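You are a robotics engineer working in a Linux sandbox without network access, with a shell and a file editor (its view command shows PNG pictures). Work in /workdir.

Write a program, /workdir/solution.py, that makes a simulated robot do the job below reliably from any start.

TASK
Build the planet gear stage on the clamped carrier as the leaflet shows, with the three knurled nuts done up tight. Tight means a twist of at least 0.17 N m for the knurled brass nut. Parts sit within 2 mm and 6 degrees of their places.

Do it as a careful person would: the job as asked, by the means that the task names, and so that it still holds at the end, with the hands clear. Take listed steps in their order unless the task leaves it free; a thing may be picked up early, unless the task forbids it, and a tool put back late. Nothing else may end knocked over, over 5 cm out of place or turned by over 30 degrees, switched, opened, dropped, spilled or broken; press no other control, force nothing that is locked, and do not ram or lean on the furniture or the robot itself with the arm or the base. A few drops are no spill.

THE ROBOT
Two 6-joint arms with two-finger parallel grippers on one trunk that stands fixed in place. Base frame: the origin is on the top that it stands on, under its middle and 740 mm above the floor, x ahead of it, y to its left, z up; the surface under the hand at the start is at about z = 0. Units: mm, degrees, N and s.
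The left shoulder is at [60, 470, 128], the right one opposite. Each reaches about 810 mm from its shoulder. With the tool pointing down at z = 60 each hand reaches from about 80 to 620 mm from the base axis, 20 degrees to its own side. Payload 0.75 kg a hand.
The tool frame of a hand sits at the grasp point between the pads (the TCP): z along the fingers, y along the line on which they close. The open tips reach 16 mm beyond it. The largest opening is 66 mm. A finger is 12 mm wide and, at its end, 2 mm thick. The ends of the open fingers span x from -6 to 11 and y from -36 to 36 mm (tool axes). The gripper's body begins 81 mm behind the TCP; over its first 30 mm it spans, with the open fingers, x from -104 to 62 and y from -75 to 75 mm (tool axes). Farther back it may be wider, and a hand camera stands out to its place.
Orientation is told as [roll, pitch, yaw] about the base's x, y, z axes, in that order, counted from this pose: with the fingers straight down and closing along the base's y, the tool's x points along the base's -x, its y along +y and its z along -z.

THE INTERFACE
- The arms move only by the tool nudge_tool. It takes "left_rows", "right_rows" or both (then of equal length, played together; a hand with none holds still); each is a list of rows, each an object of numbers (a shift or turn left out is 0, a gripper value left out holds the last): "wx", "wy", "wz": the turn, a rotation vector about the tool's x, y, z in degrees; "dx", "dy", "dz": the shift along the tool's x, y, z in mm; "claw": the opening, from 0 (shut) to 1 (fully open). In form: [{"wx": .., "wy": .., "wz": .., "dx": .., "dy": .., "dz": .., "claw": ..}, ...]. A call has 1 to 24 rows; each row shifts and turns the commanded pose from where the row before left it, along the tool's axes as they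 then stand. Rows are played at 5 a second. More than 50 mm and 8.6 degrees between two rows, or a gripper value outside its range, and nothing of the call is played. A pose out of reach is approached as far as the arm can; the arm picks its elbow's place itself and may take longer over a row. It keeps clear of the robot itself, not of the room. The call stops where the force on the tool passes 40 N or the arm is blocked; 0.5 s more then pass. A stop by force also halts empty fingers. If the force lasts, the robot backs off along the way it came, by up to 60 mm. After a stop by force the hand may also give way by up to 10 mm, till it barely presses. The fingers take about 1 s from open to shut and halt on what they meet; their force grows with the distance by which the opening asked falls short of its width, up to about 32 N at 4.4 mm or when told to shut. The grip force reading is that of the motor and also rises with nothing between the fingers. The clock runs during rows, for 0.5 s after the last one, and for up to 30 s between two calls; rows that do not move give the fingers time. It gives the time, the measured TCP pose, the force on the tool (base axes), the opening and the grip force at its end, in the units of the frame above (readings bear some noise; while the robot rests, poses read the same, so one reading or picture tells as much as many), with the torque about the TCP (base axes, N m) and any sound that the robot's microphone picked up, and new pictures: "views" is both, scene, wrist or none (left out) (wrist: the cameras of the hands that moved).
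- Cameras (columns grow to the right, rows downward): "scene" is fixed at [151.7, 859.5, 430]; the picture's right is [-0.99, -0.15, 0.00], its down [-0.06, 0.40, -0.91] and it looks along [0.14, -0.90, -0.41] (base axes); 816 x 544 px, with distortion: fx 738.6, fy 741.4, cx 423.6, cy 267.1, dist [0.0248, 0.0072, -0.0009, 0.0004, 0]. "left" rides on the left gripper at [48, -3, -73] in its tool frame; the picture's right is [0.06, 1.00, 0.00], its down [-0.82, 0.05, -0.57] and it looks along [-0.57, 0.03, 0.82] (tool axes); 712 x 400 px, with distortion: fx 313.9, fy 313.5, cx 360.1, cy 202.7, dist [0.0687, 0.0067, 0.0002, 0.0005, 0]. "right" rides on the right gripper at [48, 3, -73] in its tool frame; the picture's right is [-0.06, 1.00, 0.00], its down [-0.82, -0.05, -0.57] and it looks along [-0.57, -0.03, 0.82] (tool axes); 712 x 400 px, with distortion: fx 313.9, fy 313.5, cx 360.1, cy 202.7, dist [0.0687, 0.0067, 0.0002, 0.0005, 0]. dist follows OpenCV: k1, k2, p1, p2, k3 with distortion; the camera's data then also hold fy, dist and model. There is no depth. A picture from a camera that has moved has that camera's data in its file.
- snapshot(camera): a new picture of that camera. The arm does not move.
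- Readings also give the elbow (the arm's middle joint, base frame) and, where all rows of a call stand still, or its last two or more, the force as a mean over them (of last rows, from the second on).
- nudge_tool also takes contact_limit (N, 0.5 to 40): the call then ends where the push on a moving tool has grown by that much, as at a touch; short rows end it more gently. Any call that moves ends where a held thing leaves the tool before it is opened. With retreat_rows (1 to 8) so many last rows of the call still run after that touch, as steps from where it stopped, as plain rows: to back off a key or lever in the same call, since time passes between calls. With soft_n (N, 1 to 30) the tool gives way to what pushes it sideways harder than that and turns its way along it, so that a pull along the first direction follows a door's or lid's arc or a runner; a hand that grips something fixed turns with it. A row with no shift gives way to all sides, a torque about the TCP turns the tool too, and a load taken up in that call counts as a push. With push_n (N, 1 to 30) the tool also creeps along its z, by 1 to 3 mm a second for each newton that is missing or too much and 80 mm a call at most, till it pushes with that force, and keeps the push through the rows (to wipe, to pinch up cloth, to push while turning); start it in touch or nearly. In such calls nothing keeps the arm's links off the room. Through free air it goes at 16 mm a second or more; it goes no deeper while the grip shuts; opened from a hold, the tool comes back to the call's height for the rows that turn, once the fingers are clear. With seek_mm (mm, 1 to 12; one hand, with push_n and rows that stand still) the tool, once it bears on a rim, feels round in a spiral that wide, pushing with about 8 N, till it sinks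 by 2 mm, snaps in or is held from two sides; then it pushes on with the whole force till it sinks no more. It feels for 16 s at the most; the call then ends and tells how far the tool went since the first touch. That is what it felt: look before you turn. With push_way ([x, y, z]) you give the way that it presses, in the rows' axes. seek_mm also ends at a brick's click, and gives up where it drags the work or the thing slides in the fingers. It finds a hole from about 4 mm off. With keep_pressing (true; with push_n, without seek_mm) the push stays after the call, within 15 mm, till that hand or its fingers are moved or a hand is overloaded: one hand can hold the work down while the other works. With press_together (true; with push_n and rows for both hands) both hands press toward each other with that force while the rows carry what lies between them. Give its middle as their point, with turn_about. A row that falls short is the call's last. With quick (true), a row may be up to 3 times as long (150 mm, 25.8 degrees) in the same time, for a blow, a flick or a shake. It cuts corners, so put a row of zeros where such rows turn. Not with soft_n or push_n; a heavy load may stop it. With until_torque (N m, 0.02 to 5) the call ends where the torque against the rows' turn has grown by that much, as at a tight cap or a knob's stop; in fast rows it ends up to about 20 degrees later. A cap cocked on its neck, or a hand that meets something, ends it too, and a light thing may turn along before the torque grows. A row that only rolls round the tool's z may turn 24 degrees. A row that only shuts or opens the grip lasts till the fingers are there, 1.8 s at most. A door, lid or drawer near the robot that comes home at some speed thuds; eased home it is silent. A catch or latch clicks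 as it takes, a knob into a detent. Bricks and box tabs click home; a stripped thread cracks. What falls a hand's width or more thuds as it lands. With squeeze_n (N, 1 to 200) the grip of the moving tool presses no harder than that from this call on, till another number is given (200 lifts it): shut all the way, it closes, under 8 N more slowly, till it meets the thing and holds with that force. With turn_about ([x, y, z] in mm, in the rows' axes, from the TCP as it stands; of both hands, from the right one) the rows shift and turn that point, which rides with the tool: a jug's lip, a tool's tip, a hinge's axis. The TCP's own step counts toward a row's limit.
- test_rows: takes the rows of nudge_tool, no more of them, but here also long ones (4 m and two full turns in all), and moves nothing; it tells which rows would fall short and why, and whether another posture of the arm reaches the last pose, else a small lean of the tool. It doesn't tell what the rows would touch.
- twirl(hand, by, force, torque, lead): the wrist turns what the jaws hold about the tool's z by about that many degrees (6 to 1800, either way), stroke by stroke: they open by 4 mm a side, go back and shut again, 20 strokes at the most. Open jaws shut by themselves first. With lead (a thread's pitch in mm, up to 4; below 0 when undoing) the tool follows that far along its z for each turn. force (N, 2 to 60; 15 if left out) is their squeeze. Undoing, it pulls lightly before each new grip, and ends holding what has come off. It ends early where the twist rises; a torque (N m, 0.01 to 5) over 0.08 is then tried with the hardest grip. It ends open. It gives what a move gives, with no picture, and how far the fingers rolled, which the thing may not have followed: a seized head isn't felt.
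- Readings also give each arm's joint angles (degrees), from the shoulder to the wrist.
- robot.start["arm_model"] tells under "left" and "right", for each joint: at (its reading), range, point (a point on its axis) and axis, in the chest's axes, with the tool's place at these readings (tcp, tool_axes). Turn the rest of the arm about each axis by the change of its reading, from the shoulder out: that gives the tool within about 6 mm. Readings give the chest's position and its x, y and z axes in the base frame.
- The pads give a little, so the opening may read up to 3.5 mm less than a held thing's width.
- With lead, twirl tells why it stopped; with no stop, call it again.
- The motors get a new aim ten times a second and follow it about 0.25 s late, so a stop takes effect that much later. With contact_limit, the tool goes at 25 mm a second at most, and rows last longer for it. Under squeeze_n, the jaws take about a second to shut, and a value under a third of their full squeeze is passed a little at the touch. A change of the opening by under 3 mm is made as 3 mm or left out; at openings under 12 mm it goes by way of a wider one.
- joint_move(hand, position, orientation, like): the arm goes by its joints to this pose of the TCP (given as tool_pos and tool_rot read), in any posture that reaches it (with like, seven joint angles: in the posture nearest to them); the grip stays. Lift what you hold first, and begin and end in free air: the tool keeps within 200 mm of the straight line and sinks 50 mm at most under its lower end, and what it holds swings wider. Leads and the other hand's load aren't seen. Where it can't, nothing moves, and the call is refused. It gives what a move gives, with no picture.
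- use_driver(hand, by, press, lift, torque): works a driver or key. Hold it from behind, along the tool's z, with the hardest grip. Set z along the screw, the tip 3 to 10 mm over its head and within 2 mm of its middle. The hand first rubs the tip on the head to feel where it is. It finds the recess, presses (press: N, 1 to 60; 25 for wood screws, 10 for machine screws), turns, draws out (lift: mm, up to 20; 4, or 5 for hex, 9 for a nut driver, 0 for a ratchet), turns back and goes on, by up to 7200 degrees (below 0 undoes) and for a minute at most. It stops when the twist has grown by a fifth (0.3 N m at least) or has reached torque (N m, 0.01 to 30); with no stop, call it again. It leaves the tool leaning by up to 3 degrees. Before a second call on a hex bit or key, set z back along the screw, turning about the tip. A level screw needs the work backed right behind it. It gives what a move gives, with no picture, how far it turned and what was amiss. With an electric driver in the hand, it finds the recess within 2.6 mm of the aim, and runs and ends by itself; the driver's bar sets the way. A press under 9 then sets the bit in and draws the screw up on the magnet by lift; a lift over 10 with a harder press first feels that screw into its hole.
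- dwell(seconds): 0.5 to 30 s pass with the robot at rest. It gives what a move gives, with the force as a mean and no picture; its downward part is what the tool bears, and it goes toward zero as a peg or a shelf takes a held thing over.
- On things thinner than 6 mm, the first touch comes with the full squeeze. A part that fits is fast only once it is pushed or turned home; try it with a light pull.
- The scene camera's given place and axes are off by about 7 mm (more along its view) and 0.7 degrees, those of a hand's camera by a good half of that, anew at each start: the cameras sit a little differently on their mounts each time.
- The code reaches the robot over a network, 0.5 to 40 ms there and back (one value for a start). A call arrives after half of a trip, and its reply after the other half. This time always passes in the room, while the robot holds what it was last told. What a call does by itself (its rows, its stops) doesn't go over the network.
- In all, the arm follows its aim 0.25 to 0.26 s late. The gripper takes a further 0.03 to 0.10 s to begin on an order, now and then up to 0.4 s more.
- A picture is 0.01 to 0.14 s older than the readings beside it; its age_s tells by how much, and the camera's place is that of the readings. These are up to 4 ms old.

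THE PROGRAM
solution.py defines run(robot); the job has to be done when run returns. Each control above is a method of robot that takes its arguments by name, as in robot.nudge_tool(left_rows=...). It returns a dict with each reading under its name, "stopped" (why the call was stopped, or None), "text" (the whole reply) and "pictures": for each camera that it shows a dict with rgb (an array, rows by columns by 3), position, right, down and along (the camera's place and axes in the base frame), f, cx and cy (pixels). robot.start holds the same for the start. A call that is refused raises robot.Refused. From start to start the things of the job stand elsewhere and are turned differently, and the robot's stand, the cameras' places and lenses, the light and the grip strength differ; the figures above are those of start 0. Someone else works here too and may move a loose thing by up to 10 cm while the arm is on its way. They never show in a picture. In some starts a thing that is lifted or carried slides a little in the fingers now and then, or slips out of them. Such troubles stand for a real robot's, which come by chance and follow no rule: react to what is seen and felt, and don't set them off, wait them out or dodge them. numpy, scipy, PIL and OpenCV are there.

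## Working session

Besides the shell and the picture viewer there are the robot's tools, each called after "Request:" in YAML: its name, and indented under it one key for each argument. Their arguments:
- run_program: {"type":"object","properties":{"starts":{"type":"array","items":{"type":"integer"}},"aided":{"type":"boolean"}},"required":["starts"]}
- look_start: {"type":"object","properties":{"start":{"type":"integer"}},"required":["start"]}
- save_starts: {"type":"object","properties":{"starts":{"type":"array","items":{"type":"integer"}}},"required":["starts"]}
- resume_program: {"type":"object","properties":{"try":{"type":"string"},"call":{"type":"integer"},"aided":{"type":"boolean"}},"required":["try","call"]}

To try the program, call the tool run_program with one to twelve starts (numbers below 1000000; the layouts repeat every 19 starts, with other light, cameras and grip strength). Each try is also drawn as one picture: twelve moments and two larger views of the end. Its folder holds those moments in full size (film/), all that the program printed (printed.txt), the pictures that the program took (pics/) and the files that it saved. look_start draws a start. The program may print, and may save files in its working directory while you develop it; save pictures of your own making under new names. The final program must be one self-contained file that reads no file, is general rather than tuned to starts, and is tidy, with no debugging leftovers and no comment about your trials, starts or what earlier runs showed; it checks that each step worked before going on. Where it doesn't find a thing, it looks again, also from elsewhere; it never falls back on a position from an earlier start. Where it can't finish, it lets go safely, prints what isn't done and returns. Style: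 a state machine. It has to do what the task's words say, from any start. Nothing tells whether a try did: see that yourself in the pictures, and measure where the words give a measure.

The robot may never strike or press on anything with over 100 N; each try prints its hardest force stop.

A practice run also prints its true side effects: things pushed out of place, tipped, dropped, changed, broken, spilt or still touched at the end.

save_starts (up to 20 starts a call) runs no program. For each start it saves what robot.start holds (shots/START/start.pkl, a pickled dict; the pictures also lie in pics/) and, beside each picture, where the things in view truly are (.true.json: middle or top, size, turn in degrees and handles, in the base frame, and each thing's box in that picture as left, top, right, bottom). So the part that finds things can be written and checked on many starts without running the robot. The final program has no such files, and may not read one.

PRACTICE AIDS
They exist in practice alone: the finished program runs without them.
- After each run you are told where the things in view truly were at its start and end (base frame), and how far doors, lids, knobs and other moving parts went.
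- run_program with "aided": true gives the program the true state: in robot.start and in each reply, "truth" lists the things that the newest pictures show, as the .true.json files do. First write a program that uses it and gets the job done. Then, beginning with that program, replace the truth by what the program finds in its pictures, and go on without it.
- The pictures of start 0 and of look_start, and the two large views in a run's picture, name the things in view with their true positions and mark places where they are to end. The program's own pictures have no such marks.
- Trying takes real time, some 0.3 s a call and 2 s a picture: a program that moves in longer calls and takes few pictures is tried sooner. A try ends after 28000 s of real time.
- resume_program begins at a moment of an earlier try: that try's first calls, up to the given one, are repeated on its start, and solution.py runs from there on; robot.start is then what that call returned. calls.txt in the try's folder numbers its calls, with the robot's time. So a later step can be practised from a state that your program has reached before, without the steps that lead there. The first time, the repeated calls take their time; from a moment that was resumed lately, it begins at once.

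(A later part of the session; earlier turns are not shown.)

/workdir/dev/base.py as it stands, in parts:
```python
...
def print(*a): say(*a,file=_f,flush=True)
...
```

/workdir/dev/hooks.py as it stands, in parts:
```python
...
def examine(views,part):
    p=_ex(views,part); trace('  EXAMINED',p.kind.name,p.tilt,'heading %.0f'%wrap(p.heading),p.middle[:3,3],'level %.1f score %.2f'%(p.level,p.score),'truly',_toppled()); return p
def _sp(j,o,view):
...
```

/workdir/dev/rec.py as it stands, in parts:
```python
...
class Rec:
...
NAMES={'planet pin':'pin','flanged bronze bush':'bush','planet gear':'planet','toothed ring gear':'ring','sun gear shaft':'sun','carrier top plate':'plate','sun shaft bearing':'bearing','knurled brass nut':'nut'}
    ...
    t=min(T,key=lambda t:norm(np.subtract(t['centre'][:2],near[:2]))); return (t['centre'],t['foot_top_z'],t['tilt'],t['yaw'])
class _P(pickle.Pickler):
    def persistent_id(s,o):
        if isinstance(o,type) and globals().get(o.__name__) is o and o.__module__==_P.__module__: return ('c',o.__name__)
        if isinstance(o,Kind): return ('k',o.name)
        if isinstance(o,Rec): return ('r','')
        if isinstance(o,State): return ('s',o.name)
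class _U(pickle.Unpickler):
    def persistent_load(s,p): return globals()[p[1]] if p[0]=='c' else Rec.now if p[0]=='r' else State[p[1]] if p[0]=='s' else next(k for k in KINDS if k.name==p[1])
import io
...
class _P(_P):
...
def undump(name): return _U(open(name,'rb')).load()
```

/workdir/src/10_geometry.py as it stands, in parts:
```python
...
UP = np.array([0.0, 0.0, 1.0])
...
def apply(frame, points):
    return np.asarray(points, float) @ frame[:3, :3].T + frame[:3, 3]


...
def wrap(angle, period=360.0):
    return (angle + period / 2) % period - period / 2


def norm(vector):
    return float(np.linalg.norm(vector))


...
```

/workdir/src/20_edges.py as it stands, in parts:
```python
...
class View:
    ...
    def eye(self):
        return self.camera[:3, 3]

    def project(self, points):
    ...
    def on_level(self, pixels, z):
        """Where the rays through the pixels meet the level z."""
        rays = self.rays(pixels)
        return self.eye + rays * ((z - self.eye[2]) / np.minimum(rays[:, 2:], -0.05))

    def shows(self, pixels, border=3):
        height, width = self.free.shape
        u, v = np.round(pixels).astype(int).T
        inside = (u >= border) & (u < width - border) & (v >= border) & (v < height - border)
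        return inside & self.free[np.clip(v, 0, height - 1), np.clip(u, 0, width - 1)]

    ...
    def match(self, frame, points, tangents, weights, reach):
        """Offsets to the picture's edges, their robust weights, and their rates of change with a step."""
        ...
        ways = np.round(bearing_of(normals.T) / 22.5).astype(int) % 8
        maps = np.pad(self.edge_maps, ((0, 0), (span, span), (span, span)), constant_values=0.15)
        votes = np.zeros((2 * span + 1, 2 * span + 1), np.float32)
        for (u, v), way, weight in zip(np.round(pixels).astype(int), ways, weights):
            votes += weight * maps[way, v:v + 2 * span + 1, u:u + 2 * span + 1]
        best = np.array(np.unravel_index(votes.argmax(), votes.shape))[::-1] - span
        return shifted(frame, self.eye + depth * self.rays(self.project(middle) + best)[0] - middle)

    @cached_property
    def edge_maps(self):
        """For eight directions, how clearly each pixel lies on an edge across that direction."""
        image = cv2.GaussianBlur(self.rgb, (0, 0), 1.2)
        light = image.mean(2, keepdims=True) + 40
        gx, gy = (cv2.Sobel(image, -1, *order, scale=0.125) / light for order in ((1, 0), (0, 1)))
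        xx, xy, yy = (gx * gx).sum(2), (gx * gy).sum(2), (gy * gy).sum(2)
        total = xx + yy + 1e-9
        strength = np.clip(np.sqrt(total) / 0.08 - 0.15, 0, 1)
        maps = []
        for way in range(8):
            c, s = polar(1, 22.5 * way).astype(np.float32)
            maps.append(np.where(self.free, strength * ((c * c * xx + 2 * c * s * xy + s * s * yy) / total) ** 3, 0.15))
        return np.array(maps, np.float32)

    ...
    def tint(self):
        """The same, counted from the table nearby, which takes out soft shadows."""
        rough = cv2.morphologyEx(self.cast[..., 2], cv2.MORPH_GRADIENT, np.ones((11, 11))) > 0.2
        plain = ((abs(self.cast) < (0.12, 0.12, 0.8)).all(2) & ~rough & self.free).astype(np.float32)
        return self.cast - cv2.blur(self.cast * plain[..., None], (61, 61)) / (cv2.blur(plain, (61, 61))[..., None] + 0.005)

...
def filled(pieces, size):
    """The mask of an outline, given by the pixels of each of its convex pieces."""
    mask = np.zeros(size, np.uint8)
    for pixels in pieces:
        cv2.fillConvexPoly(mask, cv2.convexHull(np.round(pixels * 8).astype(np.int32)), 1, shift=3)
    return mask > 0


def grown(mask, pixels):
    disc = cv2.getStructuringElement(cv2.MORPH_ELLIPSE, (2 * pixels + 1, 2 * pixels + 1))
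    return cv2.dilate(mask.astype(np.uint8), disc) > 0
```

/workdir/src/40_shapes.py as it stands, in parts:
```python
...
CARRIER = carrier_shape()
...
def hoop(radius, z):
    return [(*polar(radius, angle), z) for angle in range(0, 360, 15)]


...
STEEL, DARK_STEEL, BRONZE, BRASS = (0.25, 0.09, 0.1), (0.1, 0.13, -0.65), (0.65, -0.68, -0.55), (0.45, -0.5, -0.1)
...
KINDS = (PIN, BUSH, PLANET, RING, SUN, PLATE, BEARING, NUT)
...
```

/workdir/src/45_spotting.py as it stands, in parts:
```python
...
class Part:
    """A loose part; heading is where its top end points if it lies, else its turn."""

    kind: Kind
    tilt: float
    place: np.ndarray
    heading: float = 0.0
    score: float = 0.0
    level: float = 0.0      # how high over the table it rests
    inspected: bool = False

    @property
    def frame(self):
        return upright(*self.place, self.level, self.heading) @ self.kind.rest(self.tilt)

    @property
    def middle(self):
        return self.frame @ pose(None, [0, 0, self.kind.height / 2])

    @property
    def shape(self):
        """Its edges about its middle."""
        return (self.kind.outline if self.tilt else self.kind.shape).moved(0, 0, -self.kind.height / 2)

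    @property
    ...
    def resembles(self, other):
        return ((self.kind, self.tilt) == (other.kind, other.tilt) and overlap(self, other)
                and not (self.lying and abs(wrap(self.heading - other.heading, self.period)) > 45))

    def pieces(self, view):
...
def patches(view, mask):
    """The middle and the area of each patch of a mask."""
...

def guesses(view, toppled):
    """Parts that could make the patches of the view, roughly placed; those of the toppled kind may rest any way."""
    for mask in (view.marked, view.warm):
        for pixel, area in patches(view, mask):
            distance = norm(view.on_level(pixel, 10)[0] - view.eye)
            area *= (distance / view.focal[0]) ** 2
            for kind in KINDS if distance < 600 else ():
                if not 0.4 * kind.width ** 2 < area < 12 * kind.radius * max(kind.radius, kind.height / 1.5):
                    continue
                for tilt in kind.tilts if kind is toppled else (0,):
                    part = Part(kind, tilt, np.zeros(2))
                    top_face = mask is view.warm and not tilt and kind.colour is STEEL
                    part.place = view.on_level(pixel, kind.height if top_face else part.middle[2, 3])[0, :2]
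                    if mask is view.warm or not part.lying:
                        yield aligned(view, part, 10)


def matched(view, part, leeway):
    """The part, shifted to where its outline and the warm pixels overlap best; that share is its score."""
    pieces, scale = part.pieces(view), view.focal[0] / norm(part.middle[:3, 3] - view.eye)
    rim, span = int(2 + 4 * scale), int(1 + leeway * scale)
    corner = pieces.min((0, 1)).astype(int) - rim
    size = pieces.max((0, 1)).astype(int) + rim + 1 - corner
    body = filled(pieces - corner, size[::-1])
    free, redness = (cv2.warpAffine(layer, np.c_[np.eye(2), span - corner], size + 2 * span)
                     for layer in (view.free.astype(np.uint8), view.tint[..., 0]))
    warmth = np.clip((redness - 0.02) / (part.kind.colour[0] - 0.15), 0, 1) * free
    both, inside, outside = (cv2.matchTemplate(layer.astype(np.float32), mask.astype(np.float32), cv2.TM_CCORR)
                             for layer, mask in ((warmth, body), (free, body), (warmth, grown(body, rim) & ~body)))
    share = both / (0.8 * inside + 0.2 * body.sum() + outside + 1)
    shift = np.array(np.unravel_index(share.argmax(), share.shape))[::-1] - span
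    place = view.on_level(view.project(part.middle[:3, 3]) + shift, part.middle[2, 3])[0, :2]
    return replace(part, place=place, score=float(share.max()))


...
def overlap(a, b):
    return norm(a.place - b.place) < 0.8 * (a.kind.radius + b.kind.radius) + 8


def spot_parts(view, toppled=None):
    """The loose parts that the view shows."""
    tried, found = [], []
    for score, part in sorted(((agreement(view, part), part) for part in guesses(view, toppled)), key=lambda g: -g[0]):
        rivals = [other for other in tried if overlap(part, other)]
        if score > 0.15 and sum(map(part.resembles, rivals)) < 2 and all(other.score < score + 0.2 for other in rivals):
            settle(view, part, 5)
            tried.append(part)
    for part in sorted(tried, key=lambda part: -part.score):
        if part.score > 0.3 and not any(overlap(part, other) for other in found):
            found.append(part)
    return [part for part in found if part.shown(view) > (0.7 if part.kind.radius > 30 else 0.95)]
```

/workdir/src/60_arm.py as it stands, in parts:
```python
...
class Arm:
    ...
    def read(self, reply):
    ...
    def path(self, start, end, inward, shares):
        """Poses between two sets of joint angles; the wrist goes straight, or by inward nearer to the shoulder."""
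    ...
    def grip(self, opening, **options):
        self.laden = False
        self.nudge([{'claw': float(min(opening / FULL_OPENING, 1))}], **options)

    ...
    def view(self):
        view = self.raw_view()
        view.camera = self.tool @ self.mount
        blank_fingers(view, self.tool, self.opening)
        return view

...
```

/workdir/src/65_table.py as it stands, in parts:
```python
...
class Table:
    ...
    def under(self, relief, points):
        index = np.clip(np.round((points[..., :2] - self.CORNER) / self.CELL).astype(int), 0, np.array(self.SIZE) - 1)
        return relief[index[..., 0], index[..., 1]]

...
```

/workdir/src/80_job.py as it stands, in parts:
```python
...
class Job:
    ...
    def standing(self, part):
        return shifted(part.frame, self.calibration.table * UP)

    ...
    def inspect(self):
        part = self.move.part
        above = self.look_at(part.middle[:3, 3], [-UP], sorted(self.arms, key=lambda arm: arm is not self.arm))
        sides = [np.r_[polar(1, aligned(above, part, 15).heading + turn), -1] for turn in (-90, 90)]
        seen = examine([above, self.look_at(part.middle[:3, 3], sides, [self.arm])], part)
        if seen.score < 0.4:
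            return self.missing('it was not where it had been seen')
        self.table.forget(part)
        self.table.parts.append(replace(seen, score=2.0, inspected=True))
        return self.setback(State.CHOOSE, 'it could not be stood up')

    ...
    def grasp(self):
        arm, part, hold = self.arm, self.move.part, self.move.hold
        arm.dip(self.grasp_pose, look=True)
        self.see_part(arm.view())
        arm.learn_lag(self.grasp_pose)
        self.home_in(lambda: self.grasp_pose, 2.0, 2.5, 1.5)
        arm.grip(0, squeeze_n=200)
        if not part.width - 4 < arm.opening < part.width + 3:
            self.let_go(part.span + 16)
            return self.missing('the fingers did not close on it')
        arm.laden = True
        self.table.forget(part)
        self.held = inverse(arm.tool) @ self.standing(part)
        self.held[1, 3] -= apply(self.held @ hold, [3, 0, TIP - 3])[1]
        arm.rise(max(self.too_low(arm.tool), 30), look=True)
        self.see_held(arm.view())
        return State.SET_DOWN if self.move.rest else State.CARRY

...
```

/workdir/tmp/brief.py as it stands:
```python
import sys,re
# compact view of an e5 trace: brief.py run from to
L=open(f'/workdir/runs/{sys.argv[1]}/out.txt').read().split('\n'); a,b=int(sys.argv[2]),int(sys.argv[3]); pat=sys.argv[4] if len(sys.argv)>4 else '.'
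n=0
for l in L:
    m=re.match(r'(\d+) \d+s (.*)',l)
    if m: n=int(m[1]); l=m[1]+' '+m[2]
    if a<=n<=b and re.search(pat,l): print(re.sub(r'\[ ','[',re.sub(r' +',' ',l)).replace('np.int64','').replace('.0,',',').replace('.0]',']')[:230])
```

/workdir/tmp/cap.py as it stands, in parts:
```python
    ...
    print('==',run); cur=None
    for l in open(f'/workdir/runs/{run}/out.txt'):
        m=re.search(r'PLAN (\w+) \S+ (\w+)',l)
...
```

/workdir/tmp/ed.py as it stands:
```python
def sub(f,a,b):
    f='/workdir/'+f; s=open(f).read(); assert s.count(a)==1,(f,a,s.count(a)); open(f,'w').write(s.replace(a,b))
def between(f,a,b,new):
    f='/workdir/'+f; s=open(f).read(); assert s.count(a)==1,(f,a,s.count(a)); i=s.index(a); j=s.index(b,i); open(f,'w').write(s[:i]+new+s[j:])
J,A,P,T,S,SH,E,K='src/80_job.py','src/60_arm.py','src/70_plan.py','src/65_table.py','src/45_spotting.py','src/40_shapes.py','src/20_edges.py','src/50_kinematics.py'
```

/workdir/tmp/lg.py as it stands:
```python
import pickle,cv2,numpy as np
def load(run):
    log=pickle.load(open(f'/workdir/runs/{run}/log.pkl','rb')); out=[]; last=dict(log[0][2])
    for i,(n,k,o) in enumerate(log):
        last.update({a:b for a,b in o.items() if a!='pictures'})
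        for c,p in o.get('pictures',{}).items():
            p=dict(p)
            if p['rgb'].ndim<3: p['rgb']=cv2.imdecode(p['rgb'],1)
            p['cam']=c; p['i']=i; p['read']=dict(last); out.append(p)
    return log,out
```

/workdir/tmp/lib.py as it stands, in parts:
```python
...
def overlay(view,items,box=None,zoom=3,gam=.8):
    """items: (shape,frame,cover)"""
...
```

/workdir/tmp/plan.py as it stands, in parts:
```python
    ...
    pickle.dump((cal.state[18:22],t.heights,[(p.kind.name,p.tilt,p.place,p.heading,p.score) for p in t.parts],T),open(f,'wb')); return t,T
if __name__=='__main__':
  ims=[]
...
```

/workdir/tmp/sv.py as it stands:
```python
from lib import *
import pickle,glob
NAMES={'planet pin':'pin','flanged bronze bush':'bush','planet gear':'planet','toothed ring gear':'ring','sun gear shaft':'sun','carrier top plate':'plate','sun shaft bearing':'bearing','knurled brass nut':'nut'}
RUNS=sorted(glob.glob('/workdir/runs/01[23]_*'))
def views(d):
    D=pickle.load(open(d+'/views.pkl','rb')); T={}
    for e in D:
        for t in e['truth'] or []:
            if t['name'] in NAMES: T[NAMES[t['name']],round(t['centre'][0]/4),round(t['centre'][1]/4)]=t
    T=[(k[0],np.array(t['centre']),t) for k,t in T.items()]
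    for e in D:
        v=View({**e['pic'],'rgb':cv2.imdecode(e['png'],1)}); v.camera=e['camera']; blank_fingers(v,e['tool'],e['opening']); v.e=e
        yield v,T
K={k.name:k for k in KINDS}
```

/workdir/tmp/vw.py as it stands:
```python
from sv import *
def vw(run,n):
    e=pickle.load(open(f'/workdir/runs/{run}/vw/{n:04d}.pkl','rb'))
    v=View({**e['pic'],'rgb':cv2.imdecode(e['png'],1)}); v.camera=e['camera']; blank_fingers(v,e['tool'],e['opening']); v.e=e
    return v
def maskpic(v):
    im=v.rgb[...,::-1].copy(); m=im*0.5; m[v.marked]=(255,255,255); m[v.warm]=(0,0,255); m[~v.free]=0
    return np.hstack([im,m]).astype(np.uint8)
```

```bash
cd /workdir; python tmp/brief.py 019_start114 42 52 'found|truly' | sed 's/np.float64//g' | cut -c1-170 | head -12; python tmp/brief.py 019_start114 107 112 'found|truly' | cut -c1-170; python tmp/brief.py 019_start114 365 372 'found|truly' | cut -c1-170;  python tmp/brief.py 019_start117 38 46 'found|truly' | cut -c1-170
```

```text
44 found [('pin', 0, 0.65, [237, 8])]
44 truly [([331, 57, 26], 90, -168.0)]
45 found [('pin', 0, 0.69, [237, 9])]
45 truly [([331, 57, 26], 90, -168.0)]
46 found []
46 truly [([331, 57, 26], 90, -168.0)]
47 found [('pin', 0, 0.79, [237, 10]), ('pin', 0, 0.71, [409, 383])]
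47 truly [([331, 57, 26], 90, -168.0)]
48 found [('pin', 0, 0.68, [409, 383])]
48 truly [([331, 57, 26], 90, -168.0)]
49 found []
49 truly [([331, 57, 26], 90, -168.0)]
109 found []
109 truly []
110 found [('bush', 0, 0.78, [238, -113])]
110 truly []
111 found [('bush', 0, 0.8, [238, -112])]
111 truly []
112 found [('bush', 0, 0.75, [185, 333]), ('bush', 0, 0.57, [240, -112])]
112 truly []
367 found []
367 truly [([356, -454, 13], 90, 119.0)]
368 found []
368 truly [([356, -454, 13], 90, 119.0)]
369 found []
369 truly [([356, -454, 13], 90, 119.0)]
370 found []
370 truly [([356, -454, 13], 90, 119.0)]
371 found [('sun', 90, 0.35, [462, -274]), ('sun', 90, 0.31, [507, 34])]
371 truly [([356, -454, 13], 90, 119.0)]
40 found [('pin', 0, 0.73, [366, 72])]
40 truly [([545, -96, 5], 90, 31.0)]
41 found [('pin', 0, 0.73, [366, 72])]
41 truly [([545, -96, 5], 90, 31.0)]
42 found []
42 truly [([545, -96, 5], 90, 31.0)]
43 found [('pin', 90, 0.32, [462, -198])]
43 truly [([545, -96, 5], 90, 31.0)]
44 found []
44 truly [([545, -96, 5], 90, 31.0)]
45 found []
45 truly [([545, -96, 5], 90, 31.0)]
```

```bash
cd /workdir; for s in 121 123; do echo == $s; python tmp/brief.py 019_start$s 0 999 'SETBACK|DROPPED|EXAMINED|GAVE|RECOV|NOPLAN|STOP' | grep -v "slipped from\|not be stood\|not be set\|not found" | sed 's/np.float64//g; s/SETBACK/SB/; s/it was not where it had been seen/notwhere/; s/EXAMINED/EX/; s/heading/h/; s/level/l/; s/score/s/; s/the fingers did not close on it/noclose/' | cut -c1-130; done
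```

```text
== 121
37 DROPPED pin [350.9 267.3 140.2]
42 EX pin 90 h 154 [363.2 288.3 5. ] l 0.0 s 0.53 truly [([358, 290, 5], 90, -118.0)]
62 DROPPED pin [343.2 270. 137.9]
67 EX pin 90 h 64 [325.6 261.5 5. ] l 0.0 s 0.60 truly [([320, 263, 5], 90, -28.0)]
90 DROPPED pin [319.8 246. 139.1]
95 EX pin 0 h -80 [360.6 -26. 19.5] l 0.0 s 0.13 truly [([327, 219, 5], 90, -165.0)]
95 SB 2 notwhere at [300.4 -36.4 97.5]
102 EX pin 90 h 106 [330.9 217.4 5. ] l 0.0 s 0.56 truly [([327, 219, 5], 90, -165.0)]
120 SB 5 notwhere at [281.5 236.6 158.6]
123 EX pin 90 h 60 [276.5 229.7 5. ] l 0.0 s 0.55 truly [([272, 232, 5], 90, -28.0)]
145 RECOVERED ALL pin
158 DROPPED bush [269.7 283.4 126.5]
163 EX bush 101 h -4 [156.5 301.1 9.3] l 0.0 s 0.60 truly [([153, 303, 9], 102, 81.0)]
182 DROPPED bush [240.2 235.1 125.5]
186 EX bush 101 h 156 [114.7 289.7 9.3] l 0.0 s 0.54 truly [([112, 292, 9], 102, 108.0)]
199 EX bush 101 h 56 [217.1 271.1 9.3] l 0.0 s 0.62 truly [([213, 274, 9], 102, -1.0)]
221 DROPPED bush [242.2 236.1 124.6]
226 STOP None ['left hand out of reach, approached as far as the arm can']
226 SB 2 the left arm was stopped on its way at [200.2 376.8 78.1]
230 EX bush 101 h 151 [126.9 313. 9.3] l 0.0 s 0.56 truly [([124, 317, 9], 102, 61.0)]
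243 EX bush 101 h 56 [217.2 270.1 9.3] l 0.0 s 0.63 truly [([212, 274, 9], 102, -40.0)]
261 RECOVERED ALL bush
277 DROPPED nut [430.2 -2.8 96.2]
282 SB 2 notwhere at [418.9 9.7 136.2]
285 EX nut 90 h 131 [440.4 -7.9 12. ] l 0.0 s 0.77 truly [([436, -5, 12], 90, -139.0)]
305 DROPPED nut [473.9 239.9 122.6]
314 DROPPED nut [470.6 223.3 117.4]
324 EX nut 65 h -38 [596.6 286.9 16.6] l 5.7 s 0.62 truly [([592, 289, 11], 64, -119.0)]
340 EX nut 90 h 100 [505.8 400.2 12. ] l 0.0 s 0.73 truly [([500, 402, 12], 90, 10.0)]
342 SB 5 notwhere at [486.9 497. 94.1]
347 EX nut 90 h 100 [506.3 399.8 12. ] l 0.0 s 0.65 truly [([500, 402, 12], 90, 10.0)]
364 RECOVERED ALL nut
378 DROPPED sun [363.9 -102.5 155.5]
393 NOPLAN sun []
397 EX sun 0 h -66 [386.5 152.1 27. ] l 0.0 s 0.07 truly [([514, -120, 14], 90, -90.0)]
397 SB 8 notwhere at [426. 186.1 100.5]
401 EX sun 0 h -66 [385.7 151.8 27. ] l 0.0 s 0.09 truly [([514, -120, 14], 90, -90.0)]
401 SB 9 notwhere at [378.8 209. 105. ]
404 EX sun 0 h -54 [385.5 151. 27. ] l 0.0 s 0.07 truly [([514, -120, 14], 90, -90.0)]
404 SB 10 notwhere at [425.2 184.9 102.3]
408 EX sun 0 h -63 [387.8 155.2 27. ] l 0.0 s 0.08 truly [([514, -120, 14], 90, -90.0)]
408 SB 11 notwhere at [423.6 187. 99.8]
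412 EX sun 0 h -66 [387.6 155. 27. ] l 0.0 s 0.08 truly [([514, -120, 14], 90, -90.0)]
412 SB 12 notwhere at [423.3 186.7 99. ]
416 EX sun 0 h -63 [387.5 155. 27. ] l 0.0 s 0.09 truly [([514, -120, 14], 90, -90.0)]
416 SB 13 notwhere at [424.2 186.9 98.5]
420 EX sun 0 h -63 [385.4 151.7 27. ] l 0.0 s 0.07 truly [([514, -120, 14], 90, -90.0)]
420 SB 14 notwhere at [424.4 185.8 98.8]
420 GAVE UP sun
427 DROPPED planet [484.1 197.3 111.2]
434 RECOVERED ALL planet
450 DROPPED bearing [391. -105.8 120.6]
455 EX bearing 0 h 160 [463.4 -87.8 4. ] l 0.0 s 0.83 truly [([462, -89, 4], 0, 50.0)]
461 RECOVERED ALL bearing
== 123
35 DROPPED pin [420.5 80.8 131.4]
43 EX pin 90 h 50 [405.9 75.8 5. ] l 0.0 s 0.31 truly [([400, 74, 11], 68, 127.0)]
43 SB 2 notwhere at [366.2 117.8 94.9]
48 EX pin 118 h 46 [406.4 76.3 13.6] l 0.0 s 0.30 truly [([400, 74, 11], 68, 127.0)]
48 SB 3 notwhere at [369.1 126.3 97. ]
53 EX pin 111 h 46 [406.6 74.9 12.7] l 1.1 s 0.28 truly [([400, 74, 11], 68, 127.0)]
53 SB 4 notwhere at [368.2 127.3 95.5]
58 EX pin 90 h 50 [405.9 75.2 5. ] l 0.0 s 0.31 truly [([400, 74, 11], 68, 127.0)]
58 SB 5 notwhere at [367.8 126.3 94.8]
61 SB 6 notwhere at [390.7 68. 65.4]
66 EX pin 90 h 48 [405.6 75.7 5. ] l 0.0 s 0.31 truly [([400, 74, 11], 68, 127.0)]
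66 SB 7 notwhere at [368.9 127.6 94.2]
71 EX pin 90 h 50 [405.8 75.5 5. ] l 0.0 s 0.29 truly [([400, 74, 11], 68, 127.0)]
71 SB 8 notwhere at [368.4 126.5 95. ]
73 SB 9 notwhere at [381.4 91.6 150.7]
77 EX pin 90 h 46 [406. 75.5 5. ] l 0.0 s 0.30 truly [([400, 74, 11], 68, 127.0)]
77 SB 10 notwhere at [366.6 128.2 95.2]
82 EX pin 90 h 50 [406.1 75. 5. ] l 0.0 s 0.30 truly [([400, 74, 11], 68, 127.0)]
82 SB 11 notwhere at [368.7 127.6 95.5]
87 EX pin 90 h 48 [405.6 75.3 5. ] l 0.0 s 0.30 truly [([400, 74, 11], 68, 127.0)]
87 SB 12 notwhere at [366.8 126.4 95. ]
92 EX pin 90 h 50 [405.7 75.5 5. ] l 0.0 s 0.30 truly [([400, 74, 11], 68, 127.0)]
92 SB 13 notwhere at [368.6 127.6 95. ]
97 EX pin 90 h 50 [406. 75.4 5. ] l 0.0 s 0.30 truly [([400, 74, 11], 68, 127.0)]
97 SB 14 notwhere at [367.9 126.7 94.2]
97 GAVE UP pin
106 DROPPED bush [423.7 67.4 116.6]
128 DROPPED bush [360.2 42.5 117. ]
143 NOPLAN bush []
162 NOPLAN bush []
182 NOPLAN bush []
182 GAVE UP bush
190 DROPPED nut [398.6 -201.6 126.7]
205 NOPLAN nut []
210 EX nut 90 h -104 [396.6 -239.8 12. ] l 0.0 s 0.55 truly [([388, -243, 12], 90, -18.0)]
229 DROPPED nut [338.4 -265.7 127.2]
233 EX nut 180 h -60 [345.2 -286.6 11. ] l 0.0 s 0.59 truly [([336, -290, 11], 180, -60.0)]
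248 EX nut 90 h 118 [407.1 -304.9 12. ] l 0.0 s 0.82 truly [([398, -308, 12], 90, -151.0)]
268 DROPPED nut [384.2 -210.3 124.6]
272 EX nut 65 h 12 [416.3 -231.1 11. ] l 0.0 s 0.41 truly [([409, -236, 11], 64, -91.0)]
294 RECOVERED ALL nut
307 DROPPED sun [301.2 -295.3 159.7]
311 EX sun 107 h 129 [251.1 -355.6 12.7] l 0.0 s 0.66 truly [([243, -358, 13], 108, -139.0)]
326 EX sun 90 h -30 [289.9 -324. 18.1] l 5.1 s 0.40 truly [([281, -326, 14], 90, 60.0)]
326 SB 4 notwhere at [242.4 -404.8 108.4]
329 EX sun 90 h -29 [290.1 -324.3 13. ] l 0.0 s 0.40 truly [([281, -326, 14], 90, 60.0)]
336 SB 6 noclose at [304.1 -331. 23.9]
340 EX sun 90 h -29 [290.6 -322.7 13. ] l 0.0 s 0.40 truly [([281, -325, 13], 90, 59.0)]
340 SB 7 notwhere at [274.6 -397. 111.3]
343 EX sun 90 h -29 [290.5 -323.1 13. ] l 0.0 s 0.39 truly [([281, -325, 13], 90, 59.0)]
343 SB 8 notwhere at [273.9 -396.4 110.1]
346 EX sun 90 h -29 [290.7 -323.1 13. ] l 0.0 s 0.39 truly [([281, -325, 13], 90, 59.0)]
346 SB 9 notwhere at [273.6 -398.1 110.2]
349 EX sun 90 h -29 [290.7 -323.3 13. ] l 0.0 s 0.39 truly [([281, -325, 13], 90, 59.0)]
349 SB 10 notwhere at [273.6 -396.8 109.4]
352 EX sun 90 h -29 [290.9 -322.6 13. ] l 0.0 s 0.40 truly [([281, -325, 13], 90, 59.0)]
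352 SB 11 notwhere at [273.3 -397.8 109.4]
355 EX sun 90 h -29 [290.6 -322.7 13. ] l 0.0 s 0.38 truly [([281, -325, 13], 90, 59.0)]
355 SB 12 notwhere at [273.4 -396.9 109. ]
358 EX sun 90 h -29 [290.4 -323.1 13. ] l 0.0 s 0.39 truly [([281, -325, 13], 90, 59.0)]
358 SB 13 notwhere at [273.7 -397.4 109.2]
361 EX sun 90 h -29 [290.4 -323. 13. ] l 0.0 s 0.38 truly [([281, -325, 13], 90, 59.0)]
361 SB 14 notwhere at [273.5 -397.5 109.6]
361 GAVE UP sun
369 DROPPED planet [321.1 159.4 124.1]
376 RECOVERED ALL planet
390 DROPPED bearing [232.3 -35.7 111.9]
393 SB 2 notwhere at [248.6 0.9 126.9]
395 EX bearing 90 h 160 [259.5 -2.4 13. ] l 0.0 s 0.27 truly [([255, -5, 13], 90, 64.0)]
395 SB 3 notwhere at [243. -81. 105.1]
397 EX bearing 90 h 54 [305.3 -331.7 13. ] l 0.0 s 0.24 truly [([255, -5, 13], 90, 64.0)]
397 SB 4 notwhere at [214.3 -283.8 111.5]
402 EX bearing 90 h 57 [304.4 -330.8 13. ] l 0.0 s 0.26 truly [([255, -5, 13], 90, 64.0)]
402 SB 5 notwhere at [215. -284.1 109.5]
406 SB 6 notwhere at [281. -324.2 126. ]
418 NOPLAN bearing []
421 EX bearing 90 h 138 [409.6 80.3 13. ] l 0.0 s 0.45 truly [([255, -5, 13], 90, 64.0)]
422 SB 14 notwhere at [356.9 127.5 114.3]
422 GAVE UP bearing
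```

```bash
cd /workdir; for f in runs/01[4-9]_*/out.txt; do n=$(grep -c "left the tool" $f); g=$(grep -c "STATE GRASP" $f); echo "$(basename $(dirname $f)) lifts $g left $n"; done | tr '\n' ';'; echo; cd tmp; cat > t7.py <<'E'
from lg import load
import glob,os,numpy as np,pickle
for d in sorted(glob.glob('/workdir/runs/0*')):
    if not os.path.exists(d+'/log.pkl') or int(os.path.basename(d)[:3])<6: continue
    try: L=pickle.load(open(d+'/log.pkl','rb'))
    except Exception as e: print(d,e); continue
    lifts=0; tg=None; ev=[]; prev=None
    for i,(name,k,o) in enumerate(L):
        for h in('left','right'):
            rows=k.get(h+'_rows') or []
            if rows and any(r.get('claw')==0 for r in rows) and o[h+'_opening']>4: lifts+=1; tg=(o['t'],np.array(o[h+'_tool_pos']),o[h+'_opening'])
            if rows and 'left the tool' in str(o.get('stopped')) and tg: ev.append((lifts,round(tg[2]),'dt %.1f'%(o['t']-tg[0]),(np.array(o[h+'_tool_pos'])-tg[1]).round().tolist(),o['stopped'][:18],'t%.0f'%o['t']))
    print(os.path.basename(d),lifts,ev if ev else '',end='; ' if not ev else '\n')
E
python t7.py
```

```text
014_start100 lifts 6 left 0;014_start106 lifts 17 left 0;014_start96 lifts 3 left 0;014_start97 lifts 19 left 0;015_start103 lifts 4 left 5;015_start96 lifts 4 left 7;016_start103 lifts 0 left 0;017_start103 lifts 0 left 0;018_start114 lifts 8 left 0;018_start117 lifts 19 left 0;018_start121 lifts 18 left 0;018_start123 lifts 13 left 0;019_start114 lifts 23 left 0;019_start117 lifts 20 left 0;019_start121 lifts 29 left 0;019_start123 lifts 17 left 0;
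006_start0 9 ; 006_start10 8 ; 006_start13 9 ; 006_start4 9 ; 007_start0 1 ; 007_start4 1 ; 007_start6 1 ; 007_start9 1 ; 008_start0 12 [(10, 12, 'dt 5.0', [97.0, 142.0, 103.0], 'stopped in row 7 (', 't403')]
008_start4 7 [(7, 32, 'dt 2.1', [2.0, -1.0, 78.0], 'stopped in row 5 (', 't352')]
008_start6 4 ; 008_start9 12 [(11, 9, 'dt 2.1', [-4.0, -3.0, 81.0], 'stopped in row 6 (', 't410')]
009_start10 0 ; 009_start13 0 ; 010_start19 9 ; 010_start23 15 [(14, 22, 'dt 235.7', [-30.0, 285.0, 90.0], 'stopped in row 6 (', 't834'), (15, 22, 'dt 337.7', [116.0, 237.0, 87.0], 'stopped in row 6 (', 't1188')]
010_start25 7 ; 010_start28 1 ; 011_start23 16 ; 012_start96 0 ; 012_start97 0 ; 013_start100 0 ; 013_start102 0 ; 013_start106 0 ; 013_start108 0 ; 013_start110 0 ; 013_start112 0 ; 013_start113 0 ; 013_start98 0 ; 014_start100 6 ; 014_start106 46 ; 014_start96 3 ; 014_start97 40 ; 015_start103 31 [(10, 22, 'dt 30.9', [-12.0, -11.0, 1.0], 'stopped in row 3 (', 't357'), (20, 22, 'dt 33.5', [-15.0, -9.0, -1.0], 'stopped in row 1 (', 't623'), (21, 22, 'dt 22.1', [-9.0, -12.0, -1.0], 'stopped in row 3 (', 't658'), (30, 23, 'dt 17.8', [15.0, -5.0, 4.0], 'stopped in row 3 (', 't862'), (31, 23, 'dt 17.2', [15.0, -3.0, 2.0], 'stopped in row 3 (', 't909')]
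015_start96 88 [(9, 22, 'dt 14.5', [-17.0, -2.0, 2.0], 'stopped in row 3 (', 't332'), (10, 22, 'dt 24.0', [15.0, -0.0, -1.0], 'stopped in row 3 (', 't368'), (11, 22, 'dt 23.0', [15.0, 1.0, -0.0], 'stopped in row 3 (', 't414'), (76, 24, 'dt 5.2', [-13.0, 8.0, 5.0], 'stopped in row 12 ', 't1057'), (78, 24, 'dt 25.9', [-14.0, 5.0, 4.0], 'stopped in row 2 (', 't1125'), (86, 23, 'dt 13.3', [-17.0, 5.0, -1.0], 'stopped in row 7 (', 't1291'), (88, 23, 'dt 31.5', [16.0, -3.0, 1.0], 'stopped in row 2 (', 't1380')]
016_start103 54 ; 017_start103 19 ; 018_start114 8 ; 018_start117 29 ; 018_start121 28 ; 018_start123 9 ; 019_start114 22 [(11, 9, 'dt 7.0', [-39.0, -0.0, 134.0], 'stopped in row 17 ', 't894')]
019_start117 20 ; 019_start121 29 ; 019_start123 17 ; 
```

```bash
cd /workdir; python tmp/brief.py 019_start114 255 264 'PLAN|lying|held|grip|dip|SET |STOP' | cut -c1-150; python tmp/brief.py 019_start114 313 326 'PLAN|held|grip|dip|SET |STOP' | cut -c1-150;  python tmp/brief.py 019_start117 192 203 'PLAN|held|grip|dip|SET |STOP' | cut -c1-150; python tmp/brief.py 019_start121 186 196 'PLAN|held|grip|dip|SET |STOP' | cut -c1-150
```

```text
255 PLAN sun right cost 7.2 at [309.1 -278.4] tilt 90 score 2.00 lean 32 -> [312. -272.] tilt 0 lean 58
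256 lying True 0.58 [308.3 -278.8 13. ] -20 [([308, -275, 14], 90, -109.0)]
257 lying True 0.62 [308.7 -278.9 13. ] -20 [([308, -275, 14], 90, -109.0)]
258 dip [0.8 0.5 0.5] F [1.1 -0.1 4.6]
258 lying True 0.57 [308.4 -278.8 13. ] -20 [([308, -275, 14], 90, -109.0)]
259 grip 0 -> 8.7
260 held 0.35/0.36 n289 [0. 0.6 0.1 -0.1 -0.6 0.8]
260 held tilt 89 [308.2 -277.5 111.8] truly [([306, -274, 112], 90, -111.0)]
262 grip 0 -> 0.0
264 PLAN sun right cost 9.7 at [321.1 -351.7] tilt 107 score 0.19 lean 52 -> [312. -304.] tilt 0 lean 55
313 PLAN sun right cost 18.4 at [295.4 -271. ] tilt 107 score 2.00 lean 16 -> [280. -272.] tilt 90 lean 1
317 dip [-1.5 1.6 -0.3] F [-1. 0.2 9.2]
318 dip r [0.6 -1. -0.3] F [0.1 0.3 7.1]
319 grip 0 -> 9.1
320 held 0.30/0.31 n215 [0. 0. 0. 0. 0. 0.]
320 held tilt 107 [295.9 -270.2 114.1] truly [([295, -267, 114], 108, -6.0)]
322 held 0.24/0.31 n227 [0. 0. 0. 0. 0. 0.]
322 held tilt 90 [278.4 -272.8 37.3] truly [([278, -270, 37], 91, 6.0)]
323 dip [-0.8 0.1 1.6] F [-0.4 0.5 10.5]
324 grip 27 -> 27.0
325 SET 90 [279.1 -271.9]
325 PLAN sun right cost 7.2 at [279.1 -271.9] tilt 90 score 1.00 lean 36 -> [280. -272.] tilt 0 lean 54
192 PLAN nut right cost 17.6 at [205.3 -246.2] tilt 90 score 2.00 lean 0 -> [216. -240.] tilt 90 lean 0
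196 dip [-0.6 1.1 -0.2] F [0.2 0.7 3.7]
197 grip 0 -> 22.0
198 held 0.67/0.69 n131 [-0.5 -0.3 0.8 -0. 0.6 0.5]
198 held tilt 90 [207.6 -242.9 113.3] truly [([204, -243, 114], 91, 113.0)]
200 held 0.63/0.64 n133 [-0.1 0.1 0.3 0. 0. -0.1]
200 held tilt 90 [217.8 -237.9 36.2] truly [([216, -239, 37], 89, -140.0)]
201 dip [-0.8 -1.2 0.7] F [0.3 -0.5 4.4]
202 grip 40 -> 40.2
203 SET 90 [215.2 -241.3]
203 PLAN nut right cost 7.1 at [215.2 -241.3] tilt 90 score 1.00 lean 40 -> [216. -240.] tilt 13 lean 37
186 PLAN bush left cost 19.2 at [114.7 289.7] tilt 101 score 2.00 lean 12 -> [216. 272.] tilt 101 lean 12
189 dip [-0.9 0.2 -0. ] F [0.4 -0.4 4. ]
190 grip 0 -> 13.8
191 held 0.67/0.70 n127 [0.9 -0.3 -0.4 -0. -3.1 0.3]
191 held tilt 104 [114.5 288.6 110.9] truly [([112, 292, 110], 102, 111.0)]
193 held 0.66/0.67 n127 [0.1 -0.1 -0.2 0. -0.3 -0.2]
193 held tilt 101 [215. 272.5 36.2] truly [([211, 274, 35], 99, -9.0)]
194 dip [0.4 -0.3 1.2] F [-0.7 1.5 11.9]
195 grip 32 -> 31.7
196 SET 101 [216.4 271.7]
196 PLAN bush left cost 7.4 at [216.4 271.7] tilt 101 score 1.00 lean 40 -> [216. 272.] tilt 20 lean 41
```

```bash
cd /workdir; rm -f tmp/a.png; cd tmp; cat > t8.py <<'E'
from vw import *
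def best_view(run,name,c,lo,hi,k=0):
    out=[]
    for f in sorted(glob.glob(f'/workdir/runs/{run}/vw/*.pkl')):
        n=int(f[-8:-4])
        if not lo<=n<=hi: continue
        v=vw(run,n); p=v.project(c)
        if v.shows(p[None],20)[0]: out.append((norm(c-v.eye),n,v))
    return sorted(out,key=lambda x:x[0])
if __name__=='__main__':
  cases=[('114','pin',(331,57,26),42,91),('114','sun',(356,-454,13),365,400),('117','pin',(545,-96,5),38,114),('117','sun',(594,-561,14),322,388),('121','sun',(514,-120,14),378,420),('123','pin',(400,74,11),35,97),('123','bush',(364,41,19),128,182),('123','sun',(281,-325,13),326,361),('123','bearing',(255,-5,13),390,422),('114','nut',(407,-310,11),173,242)]
  out=[]
  for r,name,c,lo,hi in cases:
    c=np.array(c,float); B=best_view('019_start'+r,name,c,lo,hi)
    d,n,v=B[0]; p=v.project(c); s=60*v.focal[0]/d
    im=cv2.resize(overlay(v,[],box=(p[0]-s,p[1]-s,p[0]+s,p[1]+s),zoom=280),(280,280))
    cv2.putText(im,f'{r} {n} {name} d{d:.0f} of {len(B)}',(3,15),0,.5,(0,0,255)); out.append(im)
  cv2.imwrite('a.png',np.vstack([np.hstack(out[:5]),np.hstack(out[5:])]))
E
python t8.py
```

```text
(no output)
```

View /workdir/tmp/a.png

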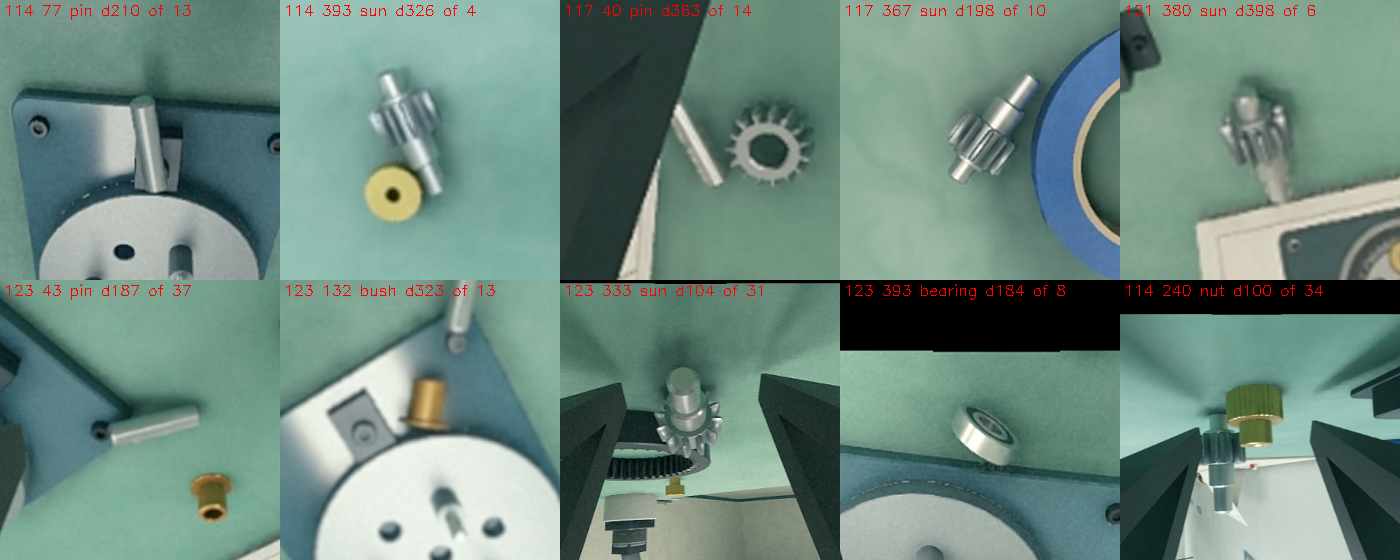

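```bash
cd /workdir
cat > tmp/e5.py <<'E'
from ed import *
# ---- spotting: standing parts only; toppled ones go by leads
between(S,"def guesses(view, toppled):","def matched(view, part, leeway):",'''def guesses(view):
    """Standing parts that could make the patches of the view, roughly placed."""
    for mask in (view.marked, view.warm):
        for pixel, area in patches(view, mask):
            distance = norm(view.on_level(pixel, 10)[0] - view.eye)
            area *= (distance / view.focal[0]) ** 2
            for kind in KINDS if distance < 600 else ():
                if 0.4 * kind.width ** 2 < area < 12 * kind.radius * max(kind.radius, kind.height / 1.5):
                    top_face = mask is view.warm and kind.colour is STEEL
                    yield Part(kind, 0, view.on_level(pixel, kind.height if top_face else kind.height / 2)[0, :2])


def likeness(view, kind):
    """How far each pixel has the colour of a kind of part, from 0 to 1."""
    return np.clip((view.tint[..., 0] - 0.02) / 0.1 if kind.grey else (-view.tint[..., 1] - 0.1) / 0.25, 0, 1)


''')
sub(S,'''where its outline and the warm pixels overlap best''','''where its outline and the pixels of its colour overlap best''')
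between(S,"    free, redness = (cv2","    both, inside",'''    free, alike = (cv2.warpAffine(layer, np.c_[np.eye(2), span - corner], size + 2 * span)
                   for layer in (view.free.astype(np.uint8), view.likeness(part.kind.grey)))
    alike = alike * free
''')
sub(S,"((warmth, body), (free, body), (warmth, grown","((alike, body), (free, body), (alike, grown")
between(S,"def likeness(view, kind):","def matched(","")
sub(E,'''    @cached_property
    def marked(self):''','''    @cached_property
    def metals(self):
        """How far each pixel looks like a yellow metal, and how far like any metal, from 0 to 1."""
        return np.clip([(-self.tint[..., 1] - 0.1) / 0.25, (self.tint[..., 0] - 0.02) / 0.1], 0, 1)

    @cached_property
    def marked(self):''')
sub(S,"view.likeness(part.kind.grey)","view.metals[int(part.kind.grey)]")
sub(SH,'''    @property
    def reversible(self):''','''    @property
    def grey(self):
        return self.colour in (STEEL, DARK_STEEL)

    @property
    def reversible(self):''')
sub(S,"def spot_parts(view, toppled=None):","def spot_parts(view):")
sub(S,"guesses(view, toppled)","guesses(view)")
sub(S,'''    """The loose parts that the view shows."""''','''    """The loose parts that the view shows standing."""''')
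sub(S,"""        return ((self.kind, self.tilt) == (other.kind, other.tilt) and overlap(self, other)
                and not (self.lying and abs(wrap(self.heading - other.heading, self.period)) > 45))
""","""        return (self.kind, self.tilt) == (other.kind, other.tilt) and overlap(self, other)
""")
sub(S,"    inspected: bool = False\n","")
E
cd tmp; python e5.py; cat > ck.py <<'E'
from vw import *
import os
_src=open('/workdir/dev/rec.py').read(); exec(_src[_src.index('class _P(pickle'):].replace("return globals()[p[1]] if p[0]=='c' else Rec.now if p[0]=='r'","return globals()[p[1]] if p[0]=='c' else None if p[0]=='r'"),globals())
def ck(run,n):
    ns=sorted(int(f.split('_')[-1][:-4]) for f in glob.glob(f'/workdir/runs/{run}/ck_*.pkl')); m=max(x for x in ns if x<=n)
    return undump(f'/workdir/runs/{run}/ck_{m}.pkl')
def drops(run):
    import re
    L=open(f'/workdir/runs/{run}/out.txt').read().split('\n'); out=[]
    for l in L:
        m=re.match(r'(\d+) \d+s (DROPPED (\w+)|GAVE UP|RECOV|STATE GRASP)',l)
        if m:
            if out and out[-1][2] is None: out[-1][2]=int(m[1])
            if m[3]: out.append([m[3],int(m[1]),None])
    return out
E
cat > t9.py <<'E'
from ck import *
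def accounted(t,view,kind):
    things=[p.pieces(view) for p in t.parts if p.score>.5 and not p.tilt and (kind.grey or not p.kind.grey)]
    pieces=[x for th in things for x in th]
    if kind.grey: pieces+=[view.project(apply(t.calibration.carrier,np.add(hoop(r,z0)+hoop(r,z1),(x,y,0)))) for x,y,_,r,z0,z1 in CARRIER.tubes]
    pieces=[p for p in pieces if abs(p).max()<3000]
    return grown(filled(pieces,view.free.shape),5)
def fresh(t,view,kind,top=250):
    m=(view.metals[int(kind.grey)]>.7)&view.free&~accounted(t,view,kind)&(view.tint[...,2]>-1.3)
    px=np.argwhere(m)[:,::-1]
    if len(px)==0: return [],m
    rays=view.rays(px); bad=np.zeros(len(px),bool)
    for L in t.LEVELS:
        if L<top and L<view.eye[2]-40: bad|=t.under(t.heights,view.eye+rays*((L+3-view.eye[2])/np.minimum(rays[:,2:],-.05)))>L+12
    m[tuple(px[bad].T[::-1])]=False
    m=cv2.morphologyEx(m.astype(np.uint8),cv2.MORPH_OPEN,np.ones((2,2)))>0
    out=[]
    for p,a in patches(view,m):
        q=view.on_level(p,8)[0]; d=norm(q-view.eye); a*=(d/view.focal[0])**2
        if d<520 and a>40: out.append((q[:2],a))
    return out,m
if __name__=='__main__':
  for r in ('114','117','121','123'):
    run='019_start'+r
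    for name,lo,hi in drops(run):
        j=ck(run,lo); k=K[name]; line=[]
        for f in sorted(glob.glob(f'/workdir/runs/{run}/vw/*.pkl')):
            n=int(f[-8:-4])
            if not lo<n<=min(hi or 999,lo+14): continue
            v=vw(run,n)
            if v.eye[2]<260: continue
            T=[np.array(t['centre'][:2]) for t in v.e['truth'] if NAMES.get(t['name'])==name]
            L,m=fresh(j.table,v,k)
            line.append('%d:'%n+','.join('*%d'%a if any(norm(q-t)<30 for t in T) else '%d@%d/%d'%(a,*q) for q,a in L))
        print(r,name,' '.join(line)[:330])
E
python t9.py
```

```text
114 pin 44:198@362/-111,*204,1080@371/44,112@409/134,554@426/149 45:932@376/42,1182@426/204,67@425/271 46: 47:902@428/205,84@288/52 48:162@687/386 49: 51:494@389/-462,627@316/-776 52: 53:1107@393/-463 54:212@357/-117,765@384/-465 55:*101,73@277/-94,76@287/-106 56:
114 bush 100:*287
114 bush 109:*339 110:*427 111:*354 112: 113: 114:*374 116: 117: 118: 119: 120:
114 nut 175:*413
114 sun 252:538@408/-312,*623,322@342/87
114 sun 310:*759
114 sun 367:42@571/-167,131@570/-147,551@407/-313,206@340/83 368:681@410/-313 369:*401,601@406/-312 370: 371:167@774/-272,88@774/-204,90@473/-280,45@452/-257,1292@561/45,48@388/-107,438@369/-110 373:6682@681/434,558@649/351,127@333/623 374:195@497/620,85@379/622 375: 376:445@560/55,2884@419/204 377:59@629/615,2325@417/643,1972@667/482,1
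114 planet 409:*705
114 bearing 430:240@340/83 431:232@343/84
117 pin 40:*212 41:*251,40@435/-269 42:263@563/76,851@305/-205,*790 43:*215,1215@390/-185 44:*199,64@470/-349,65@455/-349,1819@370/-196 45: 47:47@588/388,159@571/312,52@183/522 48:207@573/307,47@227/521 49:76@691/380,155@674/382,1545@670/263,51@643/392,304@627/257,94@574/311,467@676/529,91@503/554,45@468/529 50: 51:51@148/83,171@280/-51
117 bush 126:*302
117 bush 139:*863
117 bush 168:*308
117 nut 189:*417
117 nut 229:*449
117 sun 281:217@555/-61,96@552/-103,98@555/-132,292@555/-172,*719,41@374/-275
117 sun 324:98@375/-272,79@365/-59 325: 326:40@556/-206,288@556/-169,102@556/-131,219@556/-59,247@556/-20,45@374/-269 327: 328: 329: 331:47@675/312,119@668/414,246@640/386,62@615/297,8154@682/313,311@665/529,117@506/553,96@476/529 332:45@465/220 333:524@-101/167,59@105/125 334:239@550/-87,41@546/-17,44@650/258,518@432/108,119@295/-18,22
117 planet 
117 bearing 419:1029@550/-60,340@556/-159,*519,582@332/-269
121 pin 39:*342
121 pin 64:1044@304/143,*275
121 pin 97:3121@141/-130 98:45@287/-7 99:754@153/-109,*651
121 bush 160:*301
121 bush 184:*544
121 bush 223:*315
121 nut 280:*467
121 nut 307:*466
121 nut 316:*443 317: 318: 319: 320: 321:*853
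121 sun 380:*813,357@304/128 381:177@155/187 382:*1037,419@164/-566 383:*907,240@220/300,245@177/263 384:948@645/-573 385:713@559/-576,40@148/-577 387:5879@677/517,176@477/775,567@446/732,2277@285/134 388:109@550/227 389:104@-102/198 390:399@635/506,2013@300/145 391:86@390/726
121 planet 429:112@398/150,*792,196@421/234
121 bearing 452:*530,494@156/190,175@91/-93
123 pin 37:*297,62@415/139,53@432/138,77@426/274 38:905@375/48,*315,46@416/139 39:1110@305/46,*254,113@412/140 40:*503,3612@669/477 45:*289
123 bush 108:*321 109:*242 110:*207 111: 112: 113:*73 115: 116: 117: 118: 119:*790
123 bush 130:*118 131:*110 132:*203 133:*64 134: 135: 137: 138: 139: 140:*236 141: 142:*627
123 nut 192:*249 193:*245 194:*367,351@383/55 195:*319 196:264@377/53,194@490/-125 197:*720 199: 200: 201: 202: 203:
123 nut 231:*468
123 nut 270:*344
123 sun 309:*807
123 planet 371:187@378/33,746@308/47,394@410/66,*671,366@428/154,*71,7399@128/414
123 bearing 392:275@379/62,177@213/52,*224,144@411/-250,302@238/-299,1838@289/-323 398:702@414/-239,695@290/-322,*663 399:748@416/-239,769@293/-322 400:934@415/-238,832@292/-321 403:691@414/-239,717@290/-322,*532 404:763@416/-239,772@293/-322
```

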